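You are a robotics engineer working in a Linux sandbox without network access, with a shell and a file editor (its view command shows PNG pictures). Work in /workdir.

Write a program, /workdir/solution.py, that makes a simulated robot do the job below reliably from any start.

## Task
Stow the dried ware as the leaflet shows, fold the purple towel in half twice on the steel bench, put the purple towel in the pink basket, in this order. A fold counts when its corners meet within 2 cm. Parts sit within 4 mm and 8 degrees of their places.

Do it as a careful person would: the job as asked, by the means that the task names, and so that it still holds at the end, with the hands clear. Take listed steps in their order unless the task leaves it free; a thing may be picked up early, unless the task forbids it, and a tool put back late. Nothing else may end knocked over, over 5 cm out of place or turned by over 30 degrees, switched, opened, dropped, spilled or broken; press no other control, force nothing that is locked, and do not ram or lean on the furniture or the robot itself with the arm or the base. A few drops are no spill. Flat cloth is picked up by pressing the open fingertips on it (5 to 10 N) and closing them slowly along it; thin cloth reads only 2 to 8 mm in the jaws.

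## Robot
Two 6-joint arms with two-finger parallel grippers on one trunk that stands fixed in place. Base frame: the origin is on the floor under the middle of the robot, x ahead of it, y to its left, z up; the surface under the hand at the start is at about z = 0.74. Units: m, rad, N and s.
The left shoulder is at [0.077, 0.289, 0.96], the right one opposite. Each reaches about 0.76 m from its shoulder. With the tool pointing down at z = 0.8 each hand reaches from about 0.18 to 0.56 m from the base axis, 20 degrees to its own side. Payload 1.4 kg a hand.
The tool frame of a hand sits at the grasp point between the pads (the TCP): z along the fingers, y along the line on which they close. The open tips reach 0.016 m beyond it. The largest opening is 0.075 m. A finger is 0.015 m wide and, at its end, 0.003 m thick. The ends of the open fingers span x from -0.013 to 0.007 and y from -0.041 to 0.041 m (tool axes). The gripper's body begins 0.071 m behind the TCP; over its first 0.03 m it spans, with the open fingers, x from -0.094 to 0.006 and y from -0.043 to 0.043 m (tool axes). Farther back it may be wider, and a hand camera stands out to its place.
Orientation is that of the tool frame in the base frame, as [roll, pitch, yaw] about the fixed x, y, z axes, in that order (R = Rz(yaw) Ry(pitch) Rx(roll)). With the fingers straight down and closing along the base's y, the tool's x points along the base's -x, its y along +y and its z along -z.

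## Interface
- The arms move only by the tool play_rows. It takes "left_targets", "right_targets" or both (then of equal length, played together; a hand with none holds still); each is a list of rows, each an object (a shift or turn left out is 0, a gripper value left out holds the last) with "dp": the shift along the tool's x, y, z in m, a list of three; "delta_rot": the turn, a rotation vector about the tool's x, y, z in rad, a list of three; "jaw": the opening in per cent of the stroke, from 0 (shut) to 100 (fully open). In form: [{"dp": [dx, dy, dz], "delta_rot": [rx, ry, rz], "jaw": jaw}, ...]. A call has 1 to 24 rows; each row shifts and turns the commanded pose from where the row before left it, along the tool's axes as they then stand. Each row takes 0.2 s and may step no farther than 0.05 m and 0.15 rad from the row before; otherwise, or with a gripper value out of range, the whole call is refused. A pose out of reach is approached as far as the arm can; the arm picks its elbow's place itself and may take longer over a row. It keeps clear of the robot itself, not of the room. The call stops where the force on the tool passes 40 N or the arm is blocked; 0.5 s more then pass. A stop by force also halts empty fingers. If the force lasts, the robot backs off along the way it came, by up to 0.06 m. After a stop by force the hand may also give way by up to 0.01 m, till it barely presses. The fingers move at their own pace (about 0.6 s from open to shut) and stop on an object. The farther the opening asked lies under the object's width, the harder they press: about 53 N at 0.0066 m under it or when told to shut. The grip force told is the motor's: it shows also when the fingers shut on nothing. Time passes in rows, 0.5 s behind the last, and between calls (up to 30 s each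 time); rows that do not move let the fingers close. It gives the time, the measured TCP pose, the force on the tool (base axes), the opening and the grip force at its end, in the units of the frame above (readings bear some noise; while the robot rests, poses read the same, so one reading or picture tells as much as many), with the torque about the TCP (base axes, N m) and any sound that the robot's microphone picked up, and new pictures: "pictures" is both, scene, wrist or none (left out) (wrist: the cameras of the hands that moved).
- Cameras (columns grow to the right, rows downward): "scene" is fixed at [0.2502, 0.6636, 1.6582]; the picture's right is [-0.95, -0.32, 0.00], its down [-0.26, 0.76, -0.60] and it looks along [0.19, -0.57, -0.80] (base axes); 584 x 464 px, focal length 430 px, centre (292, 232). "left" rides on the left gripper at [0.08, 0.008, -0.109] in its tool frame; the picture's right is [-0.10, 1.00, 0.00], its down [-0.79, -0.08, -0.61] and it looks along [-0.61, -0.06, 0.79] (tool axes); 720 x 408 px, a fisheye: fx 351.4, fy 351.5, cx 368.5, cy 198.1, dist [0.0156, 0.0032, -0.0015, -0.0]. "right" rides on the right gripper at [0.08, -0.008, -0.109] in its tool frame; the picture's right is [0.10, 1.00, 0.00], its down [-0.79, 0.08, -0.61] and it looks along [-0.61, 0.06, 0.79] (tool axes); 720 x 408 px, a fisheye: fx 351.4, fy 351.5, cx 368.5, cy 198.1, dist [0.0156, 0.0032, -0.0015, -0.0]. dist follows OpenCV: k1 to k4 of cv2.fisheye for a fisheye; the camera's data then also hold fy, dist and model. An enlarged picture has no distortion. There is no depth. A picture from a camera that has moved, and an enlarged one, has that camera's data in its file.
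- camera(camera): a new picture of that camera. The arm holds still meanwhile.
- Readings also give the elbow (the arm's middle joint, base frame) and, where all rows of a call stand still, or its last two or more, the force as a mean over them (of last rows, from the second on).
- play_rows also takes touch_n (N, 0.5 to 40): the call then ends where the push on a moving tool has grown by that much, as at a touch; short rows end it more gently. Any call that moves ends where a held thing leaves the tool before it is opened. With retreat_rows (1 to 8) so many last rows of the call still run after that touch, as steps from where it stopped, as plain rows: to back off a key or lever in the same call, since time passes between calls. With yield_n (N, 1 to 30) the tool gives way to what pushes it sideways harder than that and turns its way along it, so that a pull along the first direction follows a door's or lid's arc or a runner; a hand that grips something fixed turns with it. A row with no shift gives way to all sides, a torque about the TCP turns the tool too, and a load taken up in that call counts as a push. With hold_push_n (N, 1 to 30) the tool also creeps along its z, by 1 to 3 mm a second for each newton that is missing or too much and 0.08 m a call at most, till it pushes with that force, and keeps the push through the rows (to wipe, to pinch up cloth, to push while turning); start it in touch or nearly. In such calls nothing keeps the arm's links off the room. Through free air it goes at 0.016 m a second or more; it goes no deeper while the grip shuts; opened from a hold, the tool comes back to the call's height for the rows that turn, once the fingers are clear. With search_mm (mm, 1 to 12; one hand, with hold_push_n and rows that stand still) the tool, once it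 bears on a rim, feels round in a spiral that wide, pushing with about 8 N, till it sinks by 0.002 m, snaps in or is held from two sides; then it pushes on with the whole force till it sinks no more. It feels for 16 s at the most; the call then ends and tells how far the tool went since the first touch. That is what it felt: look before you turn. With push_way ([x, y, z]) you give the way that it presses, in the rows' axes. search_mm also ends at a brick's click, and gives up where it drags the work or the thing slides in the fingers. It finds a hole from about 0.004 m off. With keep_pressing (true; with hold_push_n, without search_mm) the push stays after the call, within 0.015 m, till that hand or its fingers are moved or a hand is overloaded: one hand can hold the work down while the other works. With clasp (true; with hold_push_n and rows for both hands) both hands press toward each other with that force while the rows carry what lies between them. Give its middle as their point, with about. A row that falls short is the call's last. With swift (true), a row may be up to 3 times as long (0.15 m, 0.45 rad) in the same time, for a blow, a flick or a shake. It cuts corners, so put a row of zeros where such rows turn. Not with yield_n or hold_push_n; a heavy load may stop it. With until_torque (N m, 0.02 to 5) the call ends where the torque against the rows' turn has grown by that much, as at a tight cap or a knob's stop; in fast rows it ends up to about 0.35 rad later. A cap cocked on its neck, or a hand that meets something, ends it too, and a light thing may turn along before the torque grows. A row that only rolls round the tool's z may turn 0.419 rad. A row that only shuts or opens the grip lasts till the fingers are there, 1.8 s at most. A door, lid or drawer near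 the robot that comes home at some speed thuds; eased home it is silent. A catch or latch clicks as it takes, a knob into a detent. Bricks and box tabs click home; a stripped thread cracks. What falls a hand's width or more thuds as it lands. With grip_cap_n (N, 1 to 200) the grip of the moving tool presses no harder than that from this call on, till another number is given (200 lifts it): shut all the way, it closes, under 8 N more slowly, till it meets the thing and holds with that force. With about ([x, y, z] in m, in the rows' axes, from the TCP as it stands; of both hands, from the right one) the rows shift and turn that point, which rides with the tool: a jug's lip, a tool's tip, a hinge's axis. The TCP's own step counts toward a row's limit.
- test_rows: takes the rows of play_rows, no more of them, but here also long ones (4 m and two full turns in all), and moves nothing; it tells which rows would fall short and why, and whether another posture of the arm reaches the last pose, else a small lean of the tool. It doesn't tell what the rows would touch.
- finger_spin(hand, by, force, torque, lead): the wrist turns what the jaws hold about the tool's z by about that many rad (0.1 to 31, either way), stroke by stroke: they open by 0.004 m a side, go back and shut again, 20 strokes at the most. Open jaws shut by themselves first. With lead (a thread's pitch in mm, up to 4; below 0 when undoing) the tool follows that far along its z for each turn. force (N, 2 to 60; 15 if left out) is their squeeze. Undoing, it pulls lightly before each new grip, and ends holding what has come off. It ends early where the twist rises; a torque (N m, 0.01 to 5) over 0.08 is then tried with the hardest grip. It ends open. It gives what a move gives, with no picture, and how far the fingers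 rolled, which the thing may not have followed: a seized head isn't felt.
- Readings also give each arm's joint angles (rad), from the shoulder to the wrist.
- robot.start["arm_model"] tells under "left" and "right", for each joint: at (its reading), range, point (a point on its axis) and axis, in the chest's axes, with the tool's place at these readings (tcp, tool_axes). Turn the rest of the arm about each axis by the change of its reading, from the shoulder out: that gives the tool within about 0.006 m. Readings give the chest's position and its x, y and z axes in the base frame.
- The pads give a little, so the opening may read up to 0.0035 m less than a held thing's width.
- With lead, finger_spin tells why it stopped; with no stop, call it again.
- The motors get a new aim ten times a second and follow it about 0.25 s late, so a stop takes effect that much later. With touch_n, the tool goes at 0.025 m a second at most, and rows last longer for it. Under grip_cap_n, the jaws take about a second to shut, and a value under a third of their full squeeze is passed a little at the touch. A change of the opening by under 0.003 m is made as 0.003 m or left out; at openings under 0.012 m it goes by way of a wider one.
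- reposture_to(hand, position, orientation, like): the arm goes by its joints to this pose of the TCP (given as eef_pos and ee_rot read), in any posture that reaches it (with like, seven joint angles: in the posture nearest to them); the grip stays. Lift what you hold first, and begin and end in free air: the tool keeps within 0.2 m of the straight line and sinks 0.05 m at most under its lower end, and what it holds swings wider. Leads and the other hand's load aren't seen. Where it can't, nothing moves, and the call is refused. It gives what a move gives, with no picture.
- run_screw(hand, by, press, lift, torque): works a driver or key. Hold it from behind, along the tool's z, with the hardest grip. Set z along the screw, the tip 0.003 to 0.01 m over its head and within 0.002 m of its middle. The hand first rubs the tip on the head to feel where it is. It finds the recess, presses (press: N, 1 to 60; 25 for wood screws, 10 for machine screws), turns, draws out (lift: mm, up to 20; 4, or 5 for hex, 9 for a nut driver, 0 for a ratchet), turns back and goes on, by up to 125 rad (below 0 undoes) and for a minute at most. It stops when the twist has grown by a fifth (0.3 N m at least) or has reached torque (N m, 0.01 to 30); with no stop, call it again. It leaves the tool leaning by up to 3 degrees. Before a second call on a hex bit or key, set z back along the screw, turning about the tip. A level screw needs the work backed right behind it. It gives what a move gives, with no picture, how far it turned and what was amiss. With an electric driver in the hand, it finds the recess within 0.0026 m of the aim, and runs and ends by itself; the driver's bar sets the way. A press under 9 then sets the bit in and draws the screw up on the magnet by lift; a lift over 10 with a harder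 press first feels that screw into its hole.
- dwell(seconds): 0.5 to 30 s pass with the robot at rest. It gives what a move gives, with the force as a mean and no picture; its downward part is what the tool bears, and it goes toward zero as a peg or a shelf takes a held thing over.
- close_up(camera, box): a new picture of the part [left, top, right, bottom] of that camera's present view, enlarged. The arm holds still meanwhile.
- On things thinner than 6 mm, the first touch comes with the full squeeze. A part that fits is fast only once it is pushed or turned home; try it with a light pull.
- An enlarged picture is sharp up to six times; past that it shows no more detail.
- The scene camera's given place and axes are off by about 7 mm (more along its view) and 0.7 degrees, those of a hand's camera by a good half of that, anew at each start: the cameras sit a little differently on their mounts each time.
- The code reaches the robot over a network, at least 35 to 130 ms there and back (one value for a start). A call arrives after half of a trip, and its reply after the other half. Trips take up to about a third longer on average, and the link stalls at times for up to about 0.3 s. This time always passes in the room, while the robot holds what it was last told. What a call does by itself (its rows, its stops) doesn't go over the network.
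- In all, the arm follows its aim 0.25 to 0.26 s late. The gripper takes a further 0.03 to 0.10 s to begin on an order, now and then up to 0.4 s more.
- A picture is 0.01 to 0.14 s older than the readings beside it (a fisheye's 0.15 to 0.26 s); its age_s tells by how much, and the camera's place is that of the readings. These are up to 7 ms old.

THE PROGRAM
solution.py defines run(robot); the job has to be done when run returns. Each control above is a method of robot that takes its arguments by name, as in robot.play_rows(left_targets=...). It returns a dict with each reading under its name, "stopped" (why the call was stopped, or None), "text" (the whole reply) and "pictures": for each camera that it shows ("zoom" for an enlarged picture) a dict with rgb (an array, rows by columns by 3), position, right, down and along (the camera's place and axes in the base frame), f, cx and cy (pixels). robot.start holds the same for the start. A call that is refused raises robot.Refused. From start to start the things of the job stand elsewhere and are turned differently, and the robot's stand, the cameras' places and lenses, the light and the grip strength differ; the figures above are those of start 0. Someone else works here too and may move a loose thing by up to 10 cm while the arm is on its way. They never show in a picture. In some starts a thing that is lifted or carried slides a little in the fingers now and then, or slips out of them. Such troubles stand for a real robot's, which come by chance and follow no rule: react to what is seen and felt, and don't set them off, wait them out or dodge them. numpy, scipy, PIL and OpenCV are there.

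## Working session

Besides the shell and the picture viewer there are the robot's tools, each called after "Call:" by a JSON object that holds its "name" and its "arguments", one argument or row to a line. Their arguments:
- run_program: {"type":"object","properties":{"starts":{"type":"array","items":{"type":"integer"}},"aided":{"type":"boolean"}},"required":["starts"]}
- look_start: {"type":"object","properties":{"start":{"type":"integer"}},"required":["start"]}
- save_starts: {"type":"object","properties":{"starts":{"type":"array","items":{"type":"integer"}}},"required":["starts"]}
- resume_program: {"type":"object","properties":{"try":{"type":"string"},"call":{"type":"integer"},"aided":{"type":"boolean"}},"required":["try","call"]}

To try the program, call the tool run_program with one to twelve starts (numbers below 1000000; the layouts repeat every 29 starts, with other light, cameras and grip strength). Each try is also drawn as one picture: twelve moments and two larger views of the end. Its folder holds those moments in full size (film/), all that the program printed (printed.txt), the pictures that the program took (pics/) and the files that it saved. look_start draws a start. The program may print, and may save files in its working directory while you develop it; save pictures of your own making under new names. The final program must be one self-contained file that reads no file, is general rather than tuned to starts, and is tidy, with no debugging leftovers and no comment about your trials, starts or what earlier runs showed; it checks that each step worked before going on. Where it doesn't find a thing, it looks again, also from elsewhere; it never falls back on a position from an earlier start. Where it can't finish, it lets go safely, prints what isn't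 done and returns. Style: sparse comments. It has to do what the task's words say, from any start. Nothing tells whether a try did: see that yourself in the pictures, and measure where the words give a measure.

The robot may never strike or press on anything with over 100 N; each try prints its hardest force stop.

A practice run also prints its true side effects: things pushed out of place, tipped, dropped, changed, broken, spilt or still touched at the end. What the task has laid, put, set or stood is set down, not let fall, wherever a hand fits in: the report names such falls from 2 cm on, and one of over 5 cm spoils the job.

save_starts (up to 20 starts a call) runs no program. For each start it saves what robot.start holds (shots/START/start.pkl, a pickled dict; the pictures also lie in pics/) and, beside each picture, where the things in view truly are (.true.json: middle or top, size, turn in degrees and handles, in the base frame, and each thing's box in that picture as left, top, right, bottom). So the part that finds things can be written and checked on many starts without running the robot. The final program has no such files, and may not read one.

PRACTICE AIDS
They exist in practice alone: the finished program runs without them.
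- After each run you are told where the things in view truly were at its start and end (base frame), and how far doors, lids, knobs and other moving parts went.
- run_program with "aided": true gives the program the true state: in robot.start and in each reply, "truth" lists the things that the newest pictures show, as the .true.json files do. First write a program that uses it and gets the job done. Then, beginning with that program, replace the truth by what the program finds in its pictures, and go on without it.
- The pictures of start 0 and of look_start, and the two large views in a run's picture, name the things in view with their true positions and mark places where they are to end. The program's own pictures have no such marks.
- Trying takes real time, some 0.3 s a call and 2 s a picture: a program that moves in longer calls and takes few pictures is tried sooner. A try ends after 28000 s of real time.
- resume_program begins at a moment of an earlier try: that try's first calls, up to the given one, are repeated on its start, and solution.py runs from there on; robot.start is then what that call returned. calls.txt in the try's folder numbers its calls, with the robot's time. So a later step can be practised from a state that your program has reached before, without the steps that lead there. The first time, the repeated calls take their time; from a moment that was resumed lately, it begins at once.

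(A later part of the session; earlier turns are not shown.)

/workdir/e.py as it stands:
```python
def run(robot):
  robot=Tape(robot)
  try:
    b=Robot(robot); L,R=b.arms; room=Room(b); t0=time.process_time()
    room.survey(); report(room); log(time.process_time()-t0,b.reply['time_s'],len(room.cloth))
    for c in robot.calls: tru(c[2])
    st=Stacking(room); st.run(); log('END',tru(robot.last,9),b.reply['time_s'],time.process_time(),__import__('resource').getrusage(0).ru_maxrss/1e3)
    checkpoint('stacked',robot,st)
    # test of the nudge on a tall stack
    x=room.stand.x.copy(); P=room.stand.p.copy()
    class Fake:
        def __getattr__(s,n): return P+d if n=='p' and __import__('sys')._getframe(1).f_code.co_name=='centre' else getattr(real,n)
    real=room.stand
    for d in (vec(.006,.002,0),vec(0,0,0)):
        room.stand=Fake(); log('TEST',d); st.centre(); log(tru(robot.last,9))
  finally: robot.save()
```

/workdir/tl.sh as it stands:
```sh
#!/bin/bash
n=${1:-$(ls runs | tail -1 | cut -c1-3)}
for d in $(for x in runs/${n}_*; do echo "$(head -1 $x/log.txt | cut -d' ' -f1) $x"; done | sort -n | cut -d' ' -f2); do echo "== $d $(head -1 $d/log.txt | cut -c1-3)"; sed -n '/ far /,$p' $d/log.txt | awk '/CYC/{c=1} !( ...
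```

```bash
cd /workdir && ./tl.sh | grep -v "^pin\|^before A\|^left it"
```

```text
== runs/049_start4 0 {
AD(1 -4 9) BC(2 -1 12)
after  A(25 243) B(31 -6) C(37 2) D(27 244) gap 4.6
moved [16. 11.  2.] roll 2
grip B(15 -17) C(21 -9) gap 4.6
target A(-2 -0) D(-0 1) gap 4.3
pleat 39
tips A(19 37) B(7 -20) C(17 -3) D(22 38) gap 4.3
AB(5 1 10) AC(5 -11 8) AD(4 -1 4) BC(0 -12 -2)
AB(5 1 10) AC(5 -11 8) AD(4 -1 4) BC(0 -12 -2)
before B(5 1 10) C(5 -11 8) D(4 -1 4) top 29 MAX 14 off 0.026 push 10
up     B(24 -1 7) C(24 -6 2) D(5 -3 4) top 141 MAX 25
down   B(27 18 37) C(10 -10 8) D(-4 -2 3) top 51 MAX 50
after  B(29 6 6) C(22 -5 4) D(-4 -3 4) top 34 MAX 34 [10.8 10. ]
before B(30 1 7) C(21 -9 4) D(-4 -2 4) top 34 MAX 34 off 0.016 push 10
up     B(18 -4 7) C(8 -16 11) D(2 -9 14) top 128 MAX 21
down   B(31 23 35) C(2 -16 14) D(-2 -9 5) top 48 MAX 55
after  B(10 -2 8) C(3 -13 8) D(-3 -6 3) top 28 MAX 16 [11.6 10.3]
== runs/049_start3 1 {
AD(0 -4 9) BC(1 -1 11)
after  A(25 245) B(28 1) C(34 4) D(26 246) gap 5.1
moved [14. 10.  2.] roll 11
grip B(13 -9) C(20 -5) gap 5.1
target A(-0 3) D(2 4) gap 5.1
pleat 38
tips A(21 41) B(12 -3) C(17 4) D(22 42) gap 4.8
AB(2 2 10) AC(2 -5 7) AD(3 -1 3) BC(0 -7 -3)
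AB(2 2 10) AC(2 -5 7) AD(3 -1 3) BC(0 -7 -3)
before B(2 2 10) C(3 -5 7) D(3 -1 3) top 28 MAX 10 off 0.016 push 10
up     B(18 -7 15) C(12 -11 9) D(0 -8 9) top 127 MAX 24
down   B(5 -4 11) C(5 -7 1) D(-9 -9 2) top 44 MAX 17
after  B(0 -7 10) C(4 -10 2) D(-8 -11 2) top 28 MAX 14 [9.6 9. ]
before B(-1 -7 10) C(1 -11 2) D(-10 -8 2) top 28 MAX 14 off 0.026 push 10
up     B(13 -16 17) C(9 -20 12) D(3 -18 17) top 149 MAX 27
down   B(19 -13 8) C(17 -14 -1) D(0 -15 1) top 50 MAX 24
after  B(19 -13 7) C(18 -15 0) D(2 -15 1) top 31 MAX 24 [9.9 9.6]
== runs/049_start14 2 {
AD(0 -1 9) BC(-2 1 11)
after  A(28 251) B(28 10) C(33 10) D(28 251) gap 5.3
moved [14. 16.  2.] roll 17
grip B(15 -6) C(20 -6) gap 5.3
target A(1 2) D(1 2) gap 4.9
pleat 34
tips A(23 36) B(18 -14) C(20 -5) D(24 35) gap 4.6
AB(10 6 16) AC(5 -8 7) AD(1 0 4) BC(-5 -14 -9)
AB(10 6 16) AC(5 -8 7) AD(1 0 4) BC(-5 -14 -9)
before B(10 6 16) C(5 -8 7) D(1 0 4) top 26 MAX 20 off 0.026 push 10
up     B(21 4 13) C(20 -8 12) D(4 -2 11) top 131 MAX 25
down   B(30 10 8) C(18 -9 6) D(7 -2 4) top 47 MAX 32
after  B(30 10 6) C(18 -9 6) D(7 -2 3) top 29 MAX 32 [9.8 9.5]
== runs/049_start1 3 {
AD(1 -1 9) BC(-2 3 14)
after  A(24 240) B(38 2) C(38 -4) D(26 238) gap 6.6
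moved [18.  9.  2.] roll 2
grip B(20 -7) C(21 -13) gap 6.6
target A(-5 3) D(-3 1) gap 5.0
pleat 43
tips A(16 46) B(14 -12) C(17 -4) D(18 44) gap 4.6
AB(15 25 28) AC(13 6 27) AD(2 2 8) BC(-2 -19 -1)
AB(15 25 28) AC(13 6 27) AD(2 2 8) BC(-2 -19 -1)
== runs/049_start0 4 {
AD(2 -2 9) BC(-1 1 11)
after  A(23 247) B(35 10) C(32 -10) D(26 246) gap 3.1
moved [17.  9.  3.] roll 10
AGAIN only one layer is in the fingers
AD(3 1 9) BC(2 5 3)
after  A(22 248) B(32 11) C(35 9) D(25 247) gap 7.0
moved [15. 13.  2.] roll 11
grip B(17 -2) C(20 -4) gap 7.0
target A(-0 3) D(3 2) gap 5.9
pleat 33
tips A(23 33) B(13 -6) C(18 5) D(27 32) gap 4.3
AB(-11 -7 17) AC(-15 -29 1) AD(4 1 7) BC(-4 -22 -16)
AB(-11 -7 17) AC(-15 -29 1) AD(4 1 7) BC(-4 -22 -16)
== runs/049_start6 5 {
AD(-2 -3 9) BC(8 -3 10)
after  A(22 247) B(24 -3) C(34 3) D(20 250) gap 4.7
moved [14. 11.  3.] roll 16
grip B(10 -14) C(20 -8) gap 4.7
target A(-9 30) D(-11 33) gap 4.4
pleat 56
tips A(20 83) B(8 -18) C(15 -8) D(18 85) gap 4.4
AB(1 44 12) AC(0 31 8) AD(-1 -2 7) BC(-1 -13 -4)
AB(1 44 12) AC(0 31 8) AD(-1 -2 7) BC(-1 -13 -4)
== runs/049_start15 6 {
AD(1 -1 9) BC(2 -1 10)
after  A(26 242) B(16 6) C(33 6) D(26 242) gap 4.8
moved [17. 11.  2.] roll 2
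grip B(-1 -5) C(16 -5) gap 4.8
target A(-2 -0) D(-1 -0) gap 4.8
pleat 41
tips A(16 43) B(-4 -5) C(13 7) D(17 44) gap 4.8
AB(2 4 16) AC(3 -9 9) AD(2 -1 3) BC(1 -13 -7)
AB(2 4 16) AC(3 -9 9) AD(2 -1 3) BC(1 -13 -7)
before B(2 4 16) C(3 -9 9) D(2 -1 3) top 26 MAX 17 off 0.026 push 10
up     B(14 2 22) C(9 -7 14) D(0 -3 15) top 134 MAX 26
down   B(4 9 16) C(3 -1 2) D(-15 -3 3) top 44 MAX 25
after  B(-0 8 15) C(1 -3 3) D(-13 -4 2) top 29 MAX 22 [10.2  8.8]
before B(-0 8 15) C(0 -3 3) D(-14 -4 2) top 29 MAX 22 off 0.016 push 10
up     B(10 1 25) C(2 -9 19) D(-4 -11 21) top 130 MAX 27
down   B(21 5 16) C(-2 -7 1) D(-15 -7 5) top 43 MAX 40
after  B(-2 1 22) C(-6 -7 5) D(-16 -5 6) top 27 MAX 22 [10.4  9.9]
== runs/049_start9 7 {
AD(-1 -2 8) BC(2 0 13)
after  A(25 245) B(29 9) C(35 2) D(24 246) gap 6.8
moved [16. 14.  2.] roll 11
grip B(13 -4) C(19 -11) gap 6.8
target A(-1 2) D(-2 3) gap 4.8
pleat 41
tips A(21 41) B(10 -4) C(17 -1) D(21 42) gap 4.4
AB(2 4 11) AC(1 -10 8) AD(0 -1 4) BC(-1 -14 -3)
AB(2 4 11) AC(1 -10 8) AD(0 -1 4) BC(-1 -14 -3)
before B(2 4 11) C(2 -10 8) D(0 -1 4) top 28 MAX 14 off 0.016 push 10
up     B(18 2 10) C(16 -11 9) D(5 -1 2) top 127 MAX 21
down   B(11 4 12) C(10 -8 7) D(4 -0 4) top 45 MAX 17
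after  B(7 3 10) C(7 -8 7) D(3 1 3) top 27 MAX 13 [10.8 10.4]
before B(7 2 10) C(6 -9 7) D(3 0 3) top 27 MAX 13 off 0.026 push 10
up     B(17 5 8) C(18 -5 4) D(5 1 1) top 137 MAX 19
down   B(40 18 0) C(13 -14 3) D(3 -2 3) top 43 MAX 44
after  B(25 7 3) C(16 -11 5) D(3 -2 3) top 38 MAX 26 [9.6 9.2]
== runs/049_start2 8 {
AD(8 1 9) BC(10 -2 10)
after  A(12 252) B(28 17) C(32 4) D(19 253) gap 2.2
moved [15. 15.  4.] roll 17
AGAIN only one layer is in the fingers
AD(7 0 9) BC(11 -8 7)
after  A(13 239) B(26 9) C(36 13) D(21 240) gap 2.5
moved [16. 14.  5.] roll 17
AGAIN only one layer is in the fingers
AD(8 0 9) BC(14 -20 2)
after  A(38 241) B(31 1) C(50 15) D(45 242) gap 4.3
moved [12. 19.  3.] roll 18
grip B(18 -18) C(37 -5) gap 4.3
target A(-8 2) D(-1 3) gap 4.0
pleat 56
tips A(13 59) B(13 -3) C(33 25) D(21 59) gap 3.7
AB(24 34 15) AC(28 26 1) AD(9 -3 5) BC(4 -8 -14)
AB(24 34 15) AC(28 26 1) AD(9 -3 5) BC(4 -8 -14)
before B(21 36 15) C(25 29 1) D(9 -2 5) top 25 MAX 44 off 0.026 push 10
up     B(3 41 13) C(-2 30 -3) D(5 1 4) top 137 MAX 44
down   B(6 44 13) C(11 33 0) D(4 2 7) top 46 MAX 46
after  B(8 45 13) C(13 34 -1) D(4 3 5) top 27 MAX 48 [9.3 9. ]
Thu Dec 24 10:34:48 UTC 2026
```

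```bash
cd /workdir
cp src/g_towel.py old_g_towel_hook.py; for d in runs/016_*; do echo "== $d"; grep -E "END|AGAIN|nudge |STOP|wall" $d/log.txt | cut -c1-170 | head -12; done; ls -la --time-style=full-iso runs/016_start33 | head -12; ls -d --full-time runs/015* runs/016* runs/017* -l | cut -c30-
```

```text
== runs/016_start33
   nudge left [-0.84  0.55 -0.  ] 28.0
   nudge left [-1.    0.06 -0.  ] 31.0
   nudge left [-1.    0.06 -0.  ] 31.0
END L(0 -1 8|0) S(-1 -1 12|0) B(0 -1 16|0) B(0 -1 26|0) B(0 -1 38|0) B(0 -1 49|0) B(0 -1 58|0) B(0 -1 68|0) 402.4 35.696238042 247.804
   nudge right [-0.91 -0.42 -0.  ] 28.0
   nudge right [0.9  0.43 0.  ] 28.0
== runs/016_start6
   nudge right [0.83 0.56 0.  ] 40.0
   nudge left [-1.    0.08 -0.  ] 28.0
   nudge left [-0.9  -0.43 -0.  ] 37.0
   nudge left [0.9  0.43 0.  ] 40.0
END L(0 -1 8|0) S(-1 0 12|0) B(1 -1 17|0) B(1 -1 26|0) B(1 -1 35|0) B(1 0 47|0) B(1 0 56|0) B(3 1 68|5) 407.0 36.724500585 247.608
   nudge left [-1.    0.08 -0.  ] 28.0
   nudge left [ 1.   -0.08  0.  ] 31.0
== runs/016_start9
   nudge right [-0.89 -0.45 -0.  ] 31.0
   nudge left [-1.   -0.04 -0.  ] 40.0
   STOP play_rows stopped in row 6 (left hand): the force on the tool changed by as much as was asked; the commanded pose now lies on the row's line, as far along as the 
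   AGAIN it sits badly in the hand
   STOP play_rows stopped in row 6 (left hand): the force on the tool changed by as much as was asked; the commanded pose now lies on the row's line, as far along as the 
   AGAIN it sits badly in the hand
   nudge right [ 1.   -0.05  0.  ] 43.0
   nudge left [ 0.73 -0.68  0.  ] 40.0
END L(-5 0 9|1) S(-5 -3 13|1) B(1 -1 18|1) B(1 0 27|1) B(1 0 36|1) B(2 -1 48|1) B(2 -1 57|1) B(2 0 67|1) 468.2 40.126728742 245.02
   nudge right [-0.89 -0.45 -0.  ] 34.0
   nudge right [0.89 0.45 0.  ] 37.0
total 6020
drwxr-xr-x   4 agent agent    4096 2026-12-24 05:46:37.095686469 +0000 .
drwxr-xr-x 136 agent agent    4096 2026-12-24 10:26:17.590932876 +0000 ..
-rw-r--r--   1 agent agent    5906 1970-01-01 00:00:00.000000000 +0000 calls.txt
drwxr-xr-x   2 agent agent    4096 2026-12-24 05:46:37.071686470 +0000 film
-rw-r--r--   1 agent agent 1481279 1970-01-01 00:00:00.000000000 +0000 film.png
-rw-r--r--   1 agent agent    6704 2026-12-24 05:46:15.043687459 +0000 log.txt
drwxr-xr-x   2 agent agent    4096 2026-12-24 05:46:14.730836988 +0000 pics
-rw-r--r--   1 agent agent       0 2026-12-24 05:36:58.935015604 +0000 printed.txt
-rw-r--r--   1 agent agent   73126 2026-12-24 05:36:58.614936833 +0000 solution.py
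-rw-r--r--   1 agent agent  736555 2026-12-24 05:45:22.463689821 +0000 stacked.ck
-rw-r--r--   1 agent agent 3837940 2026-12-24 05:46:15.051687459 +0000 tape.pkl
 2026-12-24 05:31:46.879726448 +0000 runs/015_start2
 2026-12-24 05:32:56.263723332 +0000 runs/015_start6
 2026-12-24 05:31:24.315727461 +0000 runs/015_start7
 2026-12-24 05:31:52.131726212 +0000 runs/015_start9
 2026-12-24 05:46:37.095686469 +0000 runs/016_start33
 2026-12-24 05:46:22.679687117 +0000 runs/016_start6
 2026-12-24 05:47:47.687683299 +0000 runs/016_start9
 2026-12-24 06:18:10.491601439 +0000 runs/017_start33
```

```bash
cd /workdir && ls && wc -l src/*.py e*.py && cat mk.sh && cat src/a_core.py src/b_arm.py
```

```text
__pycache__
basin_cases.pkl
basin_views.pkl
cal1.py
cal2.py
cal3.py
cal4.py
cals.pkl
crop.py
e.py
e1.py
e2.py
e3.py
e4.py
e5.py
e5lib.py
e6.py
fin.py
kin.py
l2.sh
lad.py
ladle.npy
last.sh
mk.sh
mkroom.py
mont.py
off.py
old_g_towel.py
old_g_towel_hook.py
pics
runs
shots
solution.py
src
start0
t1.py
t10.py
t11.py
t11b.py
t12.py
t13.py
t14.py
t15.py
t16.py
t17.py
t18.py
t19.py
t2.py
t20.py
t21.py
t22.py
t23.py
t24.py
t25.py
t26.py
t27.py
t28.py
t29.py
t3.py
t30.py
t31.py
t32.py
t33.py
t34.py
t35.py
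t36.py
t4.py
t5.py
t6.py
t7.py
t8.py
t9.py
tl.sh
v
v009_0.pkl
v009_1.pkl
v009_21.pkl
v009_3.pkl
var
   177 src/a_core.py
   206 src/b_arm.py
   427 src/c_sight.py
   243 src/d_room.py
   117 src/dev.py
   400 src/e_ware.py
   334 src/f_ladles.py
    79 src/g_shape.py
   382 src/g_towel.py
    55 src/x0.py
    16 e.py
    17 e1.py
     9 e2.py
    18 e3.py
    21 e4.py
    50 e5.py
    35 e5lib.py
     9 e6.py
  2595 total
#!/bin/bash
# dev build: core + dev helpers + e.py
cat src/[a-h]_*.py src/dev.py ${1:-e.py} > solution.py; python3 -m py_compile solution.py
"""Stows the ware on its stand, folds the towel twice and puts it in the basket."""
from contextlib import suppress
from itertools import product

import cv2
import numpy as np
from scipy import ndimage
from scipy.optimize import least_squares
from scipy.spatial.transform import Rotation

BENCH = 0.74
TIP = 0.016
OPEN = 0.075
BOWLS, LADLES = 6, 3
UP = np.array([0.0, 0.0, 1.0])


class GiveUp(Exception):
    """A step cannot be finished."""


    """An attempt went wrong; it may work after a new look."""


def vec(*a):
    return np.array(a, float)


def at(p, z):
    return vec(p[0], p[1], z)


def unit(v):
    v = np.asarray(v, float)
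    return v / (np.linalg.norm(v, axis=-1, keepdims=True) + 1e-12)


def dist(a, b):
    return float(np.hypot(a[0] - b[0], a[1] - b[1]))


def heading(deg):
    return vec(np.cos(np.radians(deg)), np.sin(np.radians(deg)), 0)


def bearing(v):
    return float(np.degrees(np.arctan2(v[1], v[0])))


def wrap(deg):
    return (deg + 180) % 360 - 180


def turn(v):
    return cv2.Rodrigues(np.asarray(v, float).reshape(3, 1))[0]


def turn_of(R):
    return Rotation.from_matrix(R).as_rotvec()


def about(axis, deg):
    return turn(unit(axis) * np.radians(deg))


def tool(az=0.0, tilt=0.0, roll=0.0):
    """Tool axes: fingers leaning by tilt from straight down toward az, then rolled."""
    return about(UP, az) @ about((0, 1, 0), -tilt) @ about(UP, roll) @ np.diag([-1.0, 1.0, -1.0])


class Chain:
    """An arm's geometry; angles are the six real joints."""

    AXIS_AT = np.array([[0.06, 0, 0], [0.08, 0, 0], [0.08, 0, 0.264],
                        [0.325, 0, 0.324], [0.399, 0, 0.324], [0.434, 0, 0.324]])
    TCP_AT = vec(0.5653, 0, 0.28)
    TCP_AXES = np.array([[0, 0, 1.0], [0, 1, 0], [-1, 0, 0]])
    ZERO = vec(0, 0, np.pi / 2, 0, np.pi / 2, 0)
    MASSES = ((1.3, vec(0.08, 0, 0.13)), (0.9, vec(0.2, 0, 0.315)), (0.45, vec(0.38, 0, 0.35)),
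              (0.4, vec(0.42, 0, 0.325)), (0.7, vec(0.49, 0, 0.31)))

    def __init__(self, side, start):
        self.sign = s = 1 if side == "left" else -1
        self.origin = np.round(start["chest position"], 3) + vec(0, 0.3 * s, 0)
        self.axes = np.array([[0, 0, -s], [0, 1, 0], [0, 1, 0], [0, 1, 0], [0, 0, s], [-s, 0, 0]], float)
        self.range = np.delete(np.array(start["arm_model"][side]["range"]), 2, axis=0)

    def frames(self, q):
        R, t, out = np.eye(3), self.origin, []
        for point, axis, angle in zip(self.AXIS_AT, self.axes, q - self.ZERO):
            r = turn(axis * angle)
            t, R = t + R @ (point - r @ point), R @ r
            out.append((t, R))
        return out

    def pose(self, q):
        t, R = self.frames(q)[-1]
        return t + R @ self.TCP_AT, R @ self.TCP_AXES

    def load(self, q, burden=0.0):
        """Torque of the arm's weight and a mass in its hand at each joint."""
        frames, torque = self.frames(q), np.zeros(6)
        mass, moment = burden, burden * (frames[5][0] + frames[5][1] @ self.TCP_AT)
        for i in range(5, 0, -1):
            (t, R), (m, centre) = frames[i], self.MASSES[i - 1]
            mass, moment = mass + m, moment + m * (t + R @ centre)
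            lever, axis = moment - mass * (t + R @ self.AXIS_AT[i]), R @ self.axes[i]
            torque[i] = 9.81 * (axis[1] * lever[0] - axis[0] * lever[1])
        return torque

    def solve(self, p, R):
        """Joint angles for a pose, and how far (rad) the elbow is from straight; below 0: out of reach."""
        w = p - 0.1663 * R[:, 2] - 0.044 * R[:, 0] - self.origin - self.AXIS_AT[0]
        az = np.arctan2(w[1], w[0])
        out, side = vec(np.cos(az), np.sin(az), 0), vec(-np.sin(az), np.cos(az), 0)
        z = R[:, 2]
        yaw, pitch = np.arcsin(np.clip(z @ side, -1, 1)), np.arctan2(-z[2], z @ out)
        r, h = w @ out - 0.074 * np.cos(pitch) - 0.02, w[2] + 0.074 * np.sin(pitch)
        a, b, d = 0.264, 0.2522, np.hypot(r, h)
        shoulder = np.pi / 2 - np.arctan2(h, r) - np.arccos(np.clip((a * a + d * d - b * b) / (2 * a * d), -1, 1))
        elbow = np.pi + 0.2402 - np.arccos(np.clip((a * a + b * b - d * d) / (2 * a * b), -1, 1))
        x0 = -(out * np.sin(pitch) + UP * np.cos(pitch))
        roll = np.arctan2(R[:, 0] @ np.cross(z, x0), R[:, 0] @ x0)
        q = vec(-self.sign * az, shoulder, elbow, pitch - shoulder - elbow + np.pi / 2,
                np.pi / 2 + self.sign * yaw, -self.sign * roll)
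        return q, 12 * (a + b - d)


class Camera:
    """A picture with the place and axes (right, down, along) it was taken from."""

    def __init__(self, data, p=None, R=None):
        self.data, self.rgb = data, data["rgb"]
        self.p = np.array(data["position"], float) if p is None else p
        if R is None:
            u, _, v = np.linalg.svd(np.c_[data["right"], data["down"], data["along"]])
            R = u @ v
        self.R = R
        self.f = vec(data["f"], data.get("fy", data["f"]))
        self.centre = vec(data["cx"], data["cy"])
        self.dist = data.get("dist")
        self.size = vec(*self.rgb.shape[1::-1])

    def _bend(self, t):
        k, t2 = self.dist, t * t
        return t * (1 + t2 * (k[0] + t2 * (k[1] + t2 * (k[2] + t2 * k[3]))))

    def project(self, points):
        d = (np.asarray(points, float) - self.p) @ self.R
        if self.dist is None:
            return self.centre + self.f * d[..., :2] / np.maximum(d[..., 2:], 1e-4)
        r = np.hypot(d[..., :1], d[..., 1:2]) + 1e-12
        return self.centre + self.f * d[..., :2] / r * self._bend(np.arctan2(r, d[..., 2:]))

    def rays(self, pixels):
        m = (np.asarray(pixels, float) - self.centre) / self.f
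        if self.dist is None:
            return unit(np.concatenate([m, np.ones_like(m[..., :1])], -1)) @ self.R.T
        t = r = np.hypot(m[..., :1], m[..., 1:]) + 1e-12
        for _ in range(6):
            t = t + r - self._bend(t)
        return np.concatenate([m / r * np.sin(t), np.cos(t)], -1) @ self.R.T

    def on_level(self, pixels, z):
        d = self.rays(pixels)
        return self.p + d * ((z - self.p[2]) / np.minimum(d[..., 2:], -1e-3))

    def sees(self, pixels, margin=3):
        return np.all((pixels > margin) & (pixels < self.size - margin), axis=-1)


def sample(image, pixels):
    flat = np.asarray(pixels, np.float32).reshape(-1, 2)
    grid = np.r_[flat, np.zeros((-len(flat) % 512 or 512, 2), np.float32)].reshape(-1, 512, 2) - 0.5
    out = cv2.remap(image, grid[..., 0], grid[..., 1], cv2.INTER_LINEAR, borderMode=cv2.BORDER_REPLICATE)
    return out.reshape((-1,) + image.shape[2:])[:len(flat)].reshape(np.shape(pixels)[:-1] + image.shape[2:])


class Arm:
    """One arm. All poses given to it and read from it are true ones, by its calibration."""

    # Joint offsets, shift and lean of the foot, shift and turn of the camera on its mount, sag per N m.
    MEAN = np.radians(np.r_[0, -0.4, np.zeros(8), -0.7, np.zeros(6), 0.075, 0.14, 0.45])
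    SPREAD = np.r_[[0.01, 0.017, 0.017, 0.05, 0.04, 0.06], [0.015] * 3, [0.005] * 2, [0.004] * 3, [0.005] * 3,
                   np.radians([0.03, 0.06, 0.2])]

    def __init__(self, robot, side):
        self.robot, self.side = robot, side
        self.chain = Chain(side, robot.start)
        self.sign = self.chain.sign
        self.foot = self.chain.origin + Chain.AXIS_AT[0]
        self.x, self.mean, self.spread = self.MEAN.copy(), self.MEAN, self.SPREAD
        self.slack = np.zeros(6)
        self.burden = 0.0
        self.reply = robot.start
        self.aim = self.read_pose()
        cam = Camera(robot.start["pictures"][side])
        self.mount = self.aim[1].T @ (cam.p - self.aim[0]), self.aim[1].T @ cam.R

    def read_pose(self):
        return (np.array(self.reply[self.side + "_eef_pos"], float),
                Rotation.from_euler("xyz", self.reply[self.side + "_ee_rot"]).as_matrix())

    @property
    def q(self):
        return np.delete(np.array(self.reply[self.side + "_joint angles"], float), 2)

    @property
    def gap(self):
        return self.reply[self.side + "_finger_gap"]

    @property
    def force(self):
        return np.array(self.reply[self.side + "_force"], float)

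    @property
    def pose(self):
        return self.true_pose(self.q)

    @property
    def p(self):
        return self.pose[0]

    @property
    def R(self):
        return self.pose[1]

    def bent(self, load, slack):
        return self.x[:6] + np.r_[0, self.x[17:20], 0, 0] * load + slack

    def lean(self):
        return turn(np.r_[self.x[9:11], 0])

    def placed(self, p, R):
        """From the chain's frame to the room."""
        lean = self.lean()
        return self.foot + self.x[6:9] + (p - self.foot) @ lean.T, lean @ R

    def true_pose(self, q):
        return self.placed(*self.chain.pose(q + self.bent(self.chain.load(q, self.burden), self.slack)))

    def camera_in_hand(self):
        return self.mount[0] + self.x[11:14], turn(self.x[14:17]) @ self.mount[1]

    def solve(self, p, R):
        """Motor angles for a true pose, and the room (rad) left to the limits."""
        lean = self.lean()
        q, stretch = self.chain.solve(self.foot + (p - self.foot - self.x[6:9]) @ lean, lean.T @ R)
        q = q - self.bent(self.chain.load(q, self.burden), self.slack)
        return q, min((q - self.chain.range[:, 0]).min(), (self.chain.range[:, 1] - q).min(), stretch)

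    def spare(self, p, R):
        return self.solve(p, R)[1]

    def goal(self):
        """The true pose that the present command stands for."""
        return self.true_pose(self.chain.solve(*self.aim)[0])

    def azimuth(self, p):
        return bearing(np.asarray(p, float)[:2] - self.foot[:2])

    def leaned(self, p, R, spare=0.03):
        """The pose, leaned outward no more than its reach needs."""
        axis = np.cross(heading(self.azimuth(p)), UP)
        for lean in range(0, 50, 2):
            if self.spare(p, about(axis, lean) @ R) > spare:
                return p, about(axis, lean) @ R
        raise Again(f"the {self.side} hand cannot reach {np.round(p, 3)}")

    def midway(self, a, b):
        """The pose halfway between two, turned the way round that the wrist can go."""
        return (a[0] + b[0]) / 2, self.true_pose((self.solve(*a)[0] + self.solve(*b)[0]) / 2)[1]

    def row_to(self, aim, jaw=None):
        (p0, R0), (p1, R1) = self.aim, aim
        self.aim = aim
        row = {"dp": (R0.T @ (p1 - p0)).tolist(), "delta_rot": turn_of(R0.T @ R1).tolist()}
        if jaw is not None:
            row["jaw"] = float(np.clip(jaw / OPEN * 100, 0, 100))
        return row


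def steps_between(a, b, step, angle):
    return max(1, int(np.ceil(max(np.linalg.norm(b[0] - a[0]) / step,
                                  np.linalg.norm(turn_of(a[1].T @ b[1])) / angle) - 1e-6)))


def blend(a, b, t):
    return a[0] + (b[0] - a[0]) * t, a[1] @ turn(turn_of(a[1].T @ b[1]) * t)


class Robot:
    """Both arms; plays paths of true poses."""

    def __init__(self, robot):
        self.robot = robot
        self.left, self.right = self.arms = Arm(robot, "left"), Arm(robot, "right")
        self.reply = robot.start

    def take(self, reply):
        self.reply = self.left.reply = self.right.reply = reply
        return reply

    def play(self, rows, **options):
        """rows: {arm: list}. Tells whether it ended at a touch that was asked for; other stops raise Again."""
        count = len(next(iter(rows.values())))
        size = int(np.ceil(count / np.ceil(count / 24)))
        for i in range(0, count, size):
            reply = self.take(self.robot.play_rows(
                **{arm.side + "_targets": r[i:i + size] for arm, r in rows.items()}, **options))
            stopped = reply["stopped"] or ("out of reach" if "hand out of reach" in reply["text"] else None)
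            if stopped:
                for arm in rows:
                    arm.aim = arm.read_pose()
                if "as much as was asked" in stopped:
                    return True
                raise Again(stopped)
        for arm in rows:
            if "hold_push_n" in options or np.linalg.norm(arm.read_pose()[0] - arm.aim[0]) > 0.02:
                arm.aim = arm.read_pose()
        return False

    def aims(self, paths, step, angle):
        """Commands along paths {arm: [(p, R), ...]} of equal length; R None keeps the axes."""
        now, aims = {arm: arm.goal() for arm in paths}, []
        for legs in zip(*paths.values()):
            to = {arm: (np.asarray(p, float), now[arm][1] if R is None else R) for arm, (p, R) in zip(paths, legs)}
            stages = [to]
            if any(np.linalg.norm(turn_of(now[arm][1].T @ to[arm][1])) > 1.6 for arm in paths):
                stages = [{arm: arm.midway(now[arm], to[arm]) for arm in paths}, to]
            for to in stages:
                n = max(steps_between(now[arm], to[arm], step, angle) for arm in paths)
                aims += [{arm: arm.chain.pose(arm.solve(*arm.leaned(*blend(now[arm], to[arm], (i + 1) / n)))[0])
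                          for arm in paths} for i in range(n)]
                now = to
        return aims

    def can(self, paths):
        """Whether the arms can follow these paths without meeting the trunk or each other."""
        kept = {arm: arm.aim for arm in paths}
        try:
            aims = self.aims(paths, 0.035, 0.12)
            aims = aims[::-1][::int(np.ceil(len(aims) / 24))][::-1]
            rows = {arm.side + "_targets": [arm.row_to(aim[arm]) for aim in aims] for arm in paths}
            return "fall short" not in self.robot.test_rows(**rows)["text"]
        except (Again, self.robot.Refused):
            return False
        finally:
            for arm in paths:
                arm.aim = kept[arm]

    def move(self, paths, step=0.035, angle=0.12, jaw=None, rest=0, **options):
        rows = {arm: [] for arm in paths}
        for aims in self.aims(paths, step, angle):
            n = max(steps_between(arm.aim, aim, 0.049, 0.147) for arm, aim in aims.items())
            for arm, aim in aims.items():
                rows[arm] += [arm.row_to(blend(arm.aim, aim, 1 / (n - i)), jaw) for i in range(n)]
        for arm in paths:
            rows[arm] += [{}] * rest
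        return self.play(rows, **options)

    def go(self, arm, p, R=None, **options):
        return self.move({arm: [(p, R)]}, **options)

    def shift(self, arm, by, **options):
        return self.go(arm, arm.goal()[0] + by, **options)

    def trim(self, arm, p, R, within=0.001, tries=3):
        """Corrects the command till the soft joints have brought the hand to a pose."""
        for _ in range(tries):
            (at_p, at_R), (aim_p, aim_R) = arm.pose, arm.goal()
            if np.linalg.norm(p - at_p) < within and np.linalg.norm(turn_of(R @ at_R.T)) < 0.02:
                break
            self.go(arm, aim_p + p - at_p, R @ at_R.T @ aim_R, step=0.01, rest=1)

    def grip(self, arms, gap, rows=1, by=0 * UP, **options):
        """Brings the jaws to a gap, in so many even rows, while the hands shift by a little."""
        return self.play({arm: [arm.row_to((arm.aim[0] + arm.aim[1] @ arm.R.T @ by / rows, arm.aim[1]), g)
                                for g in np.linspace(arm.gap, gap, rows + 1)[1:]] for arm in arms}, **options)

    def dwell(self, seconds=0.5):
        return self.take(self.robot.dwell(seconds=seconds))
```

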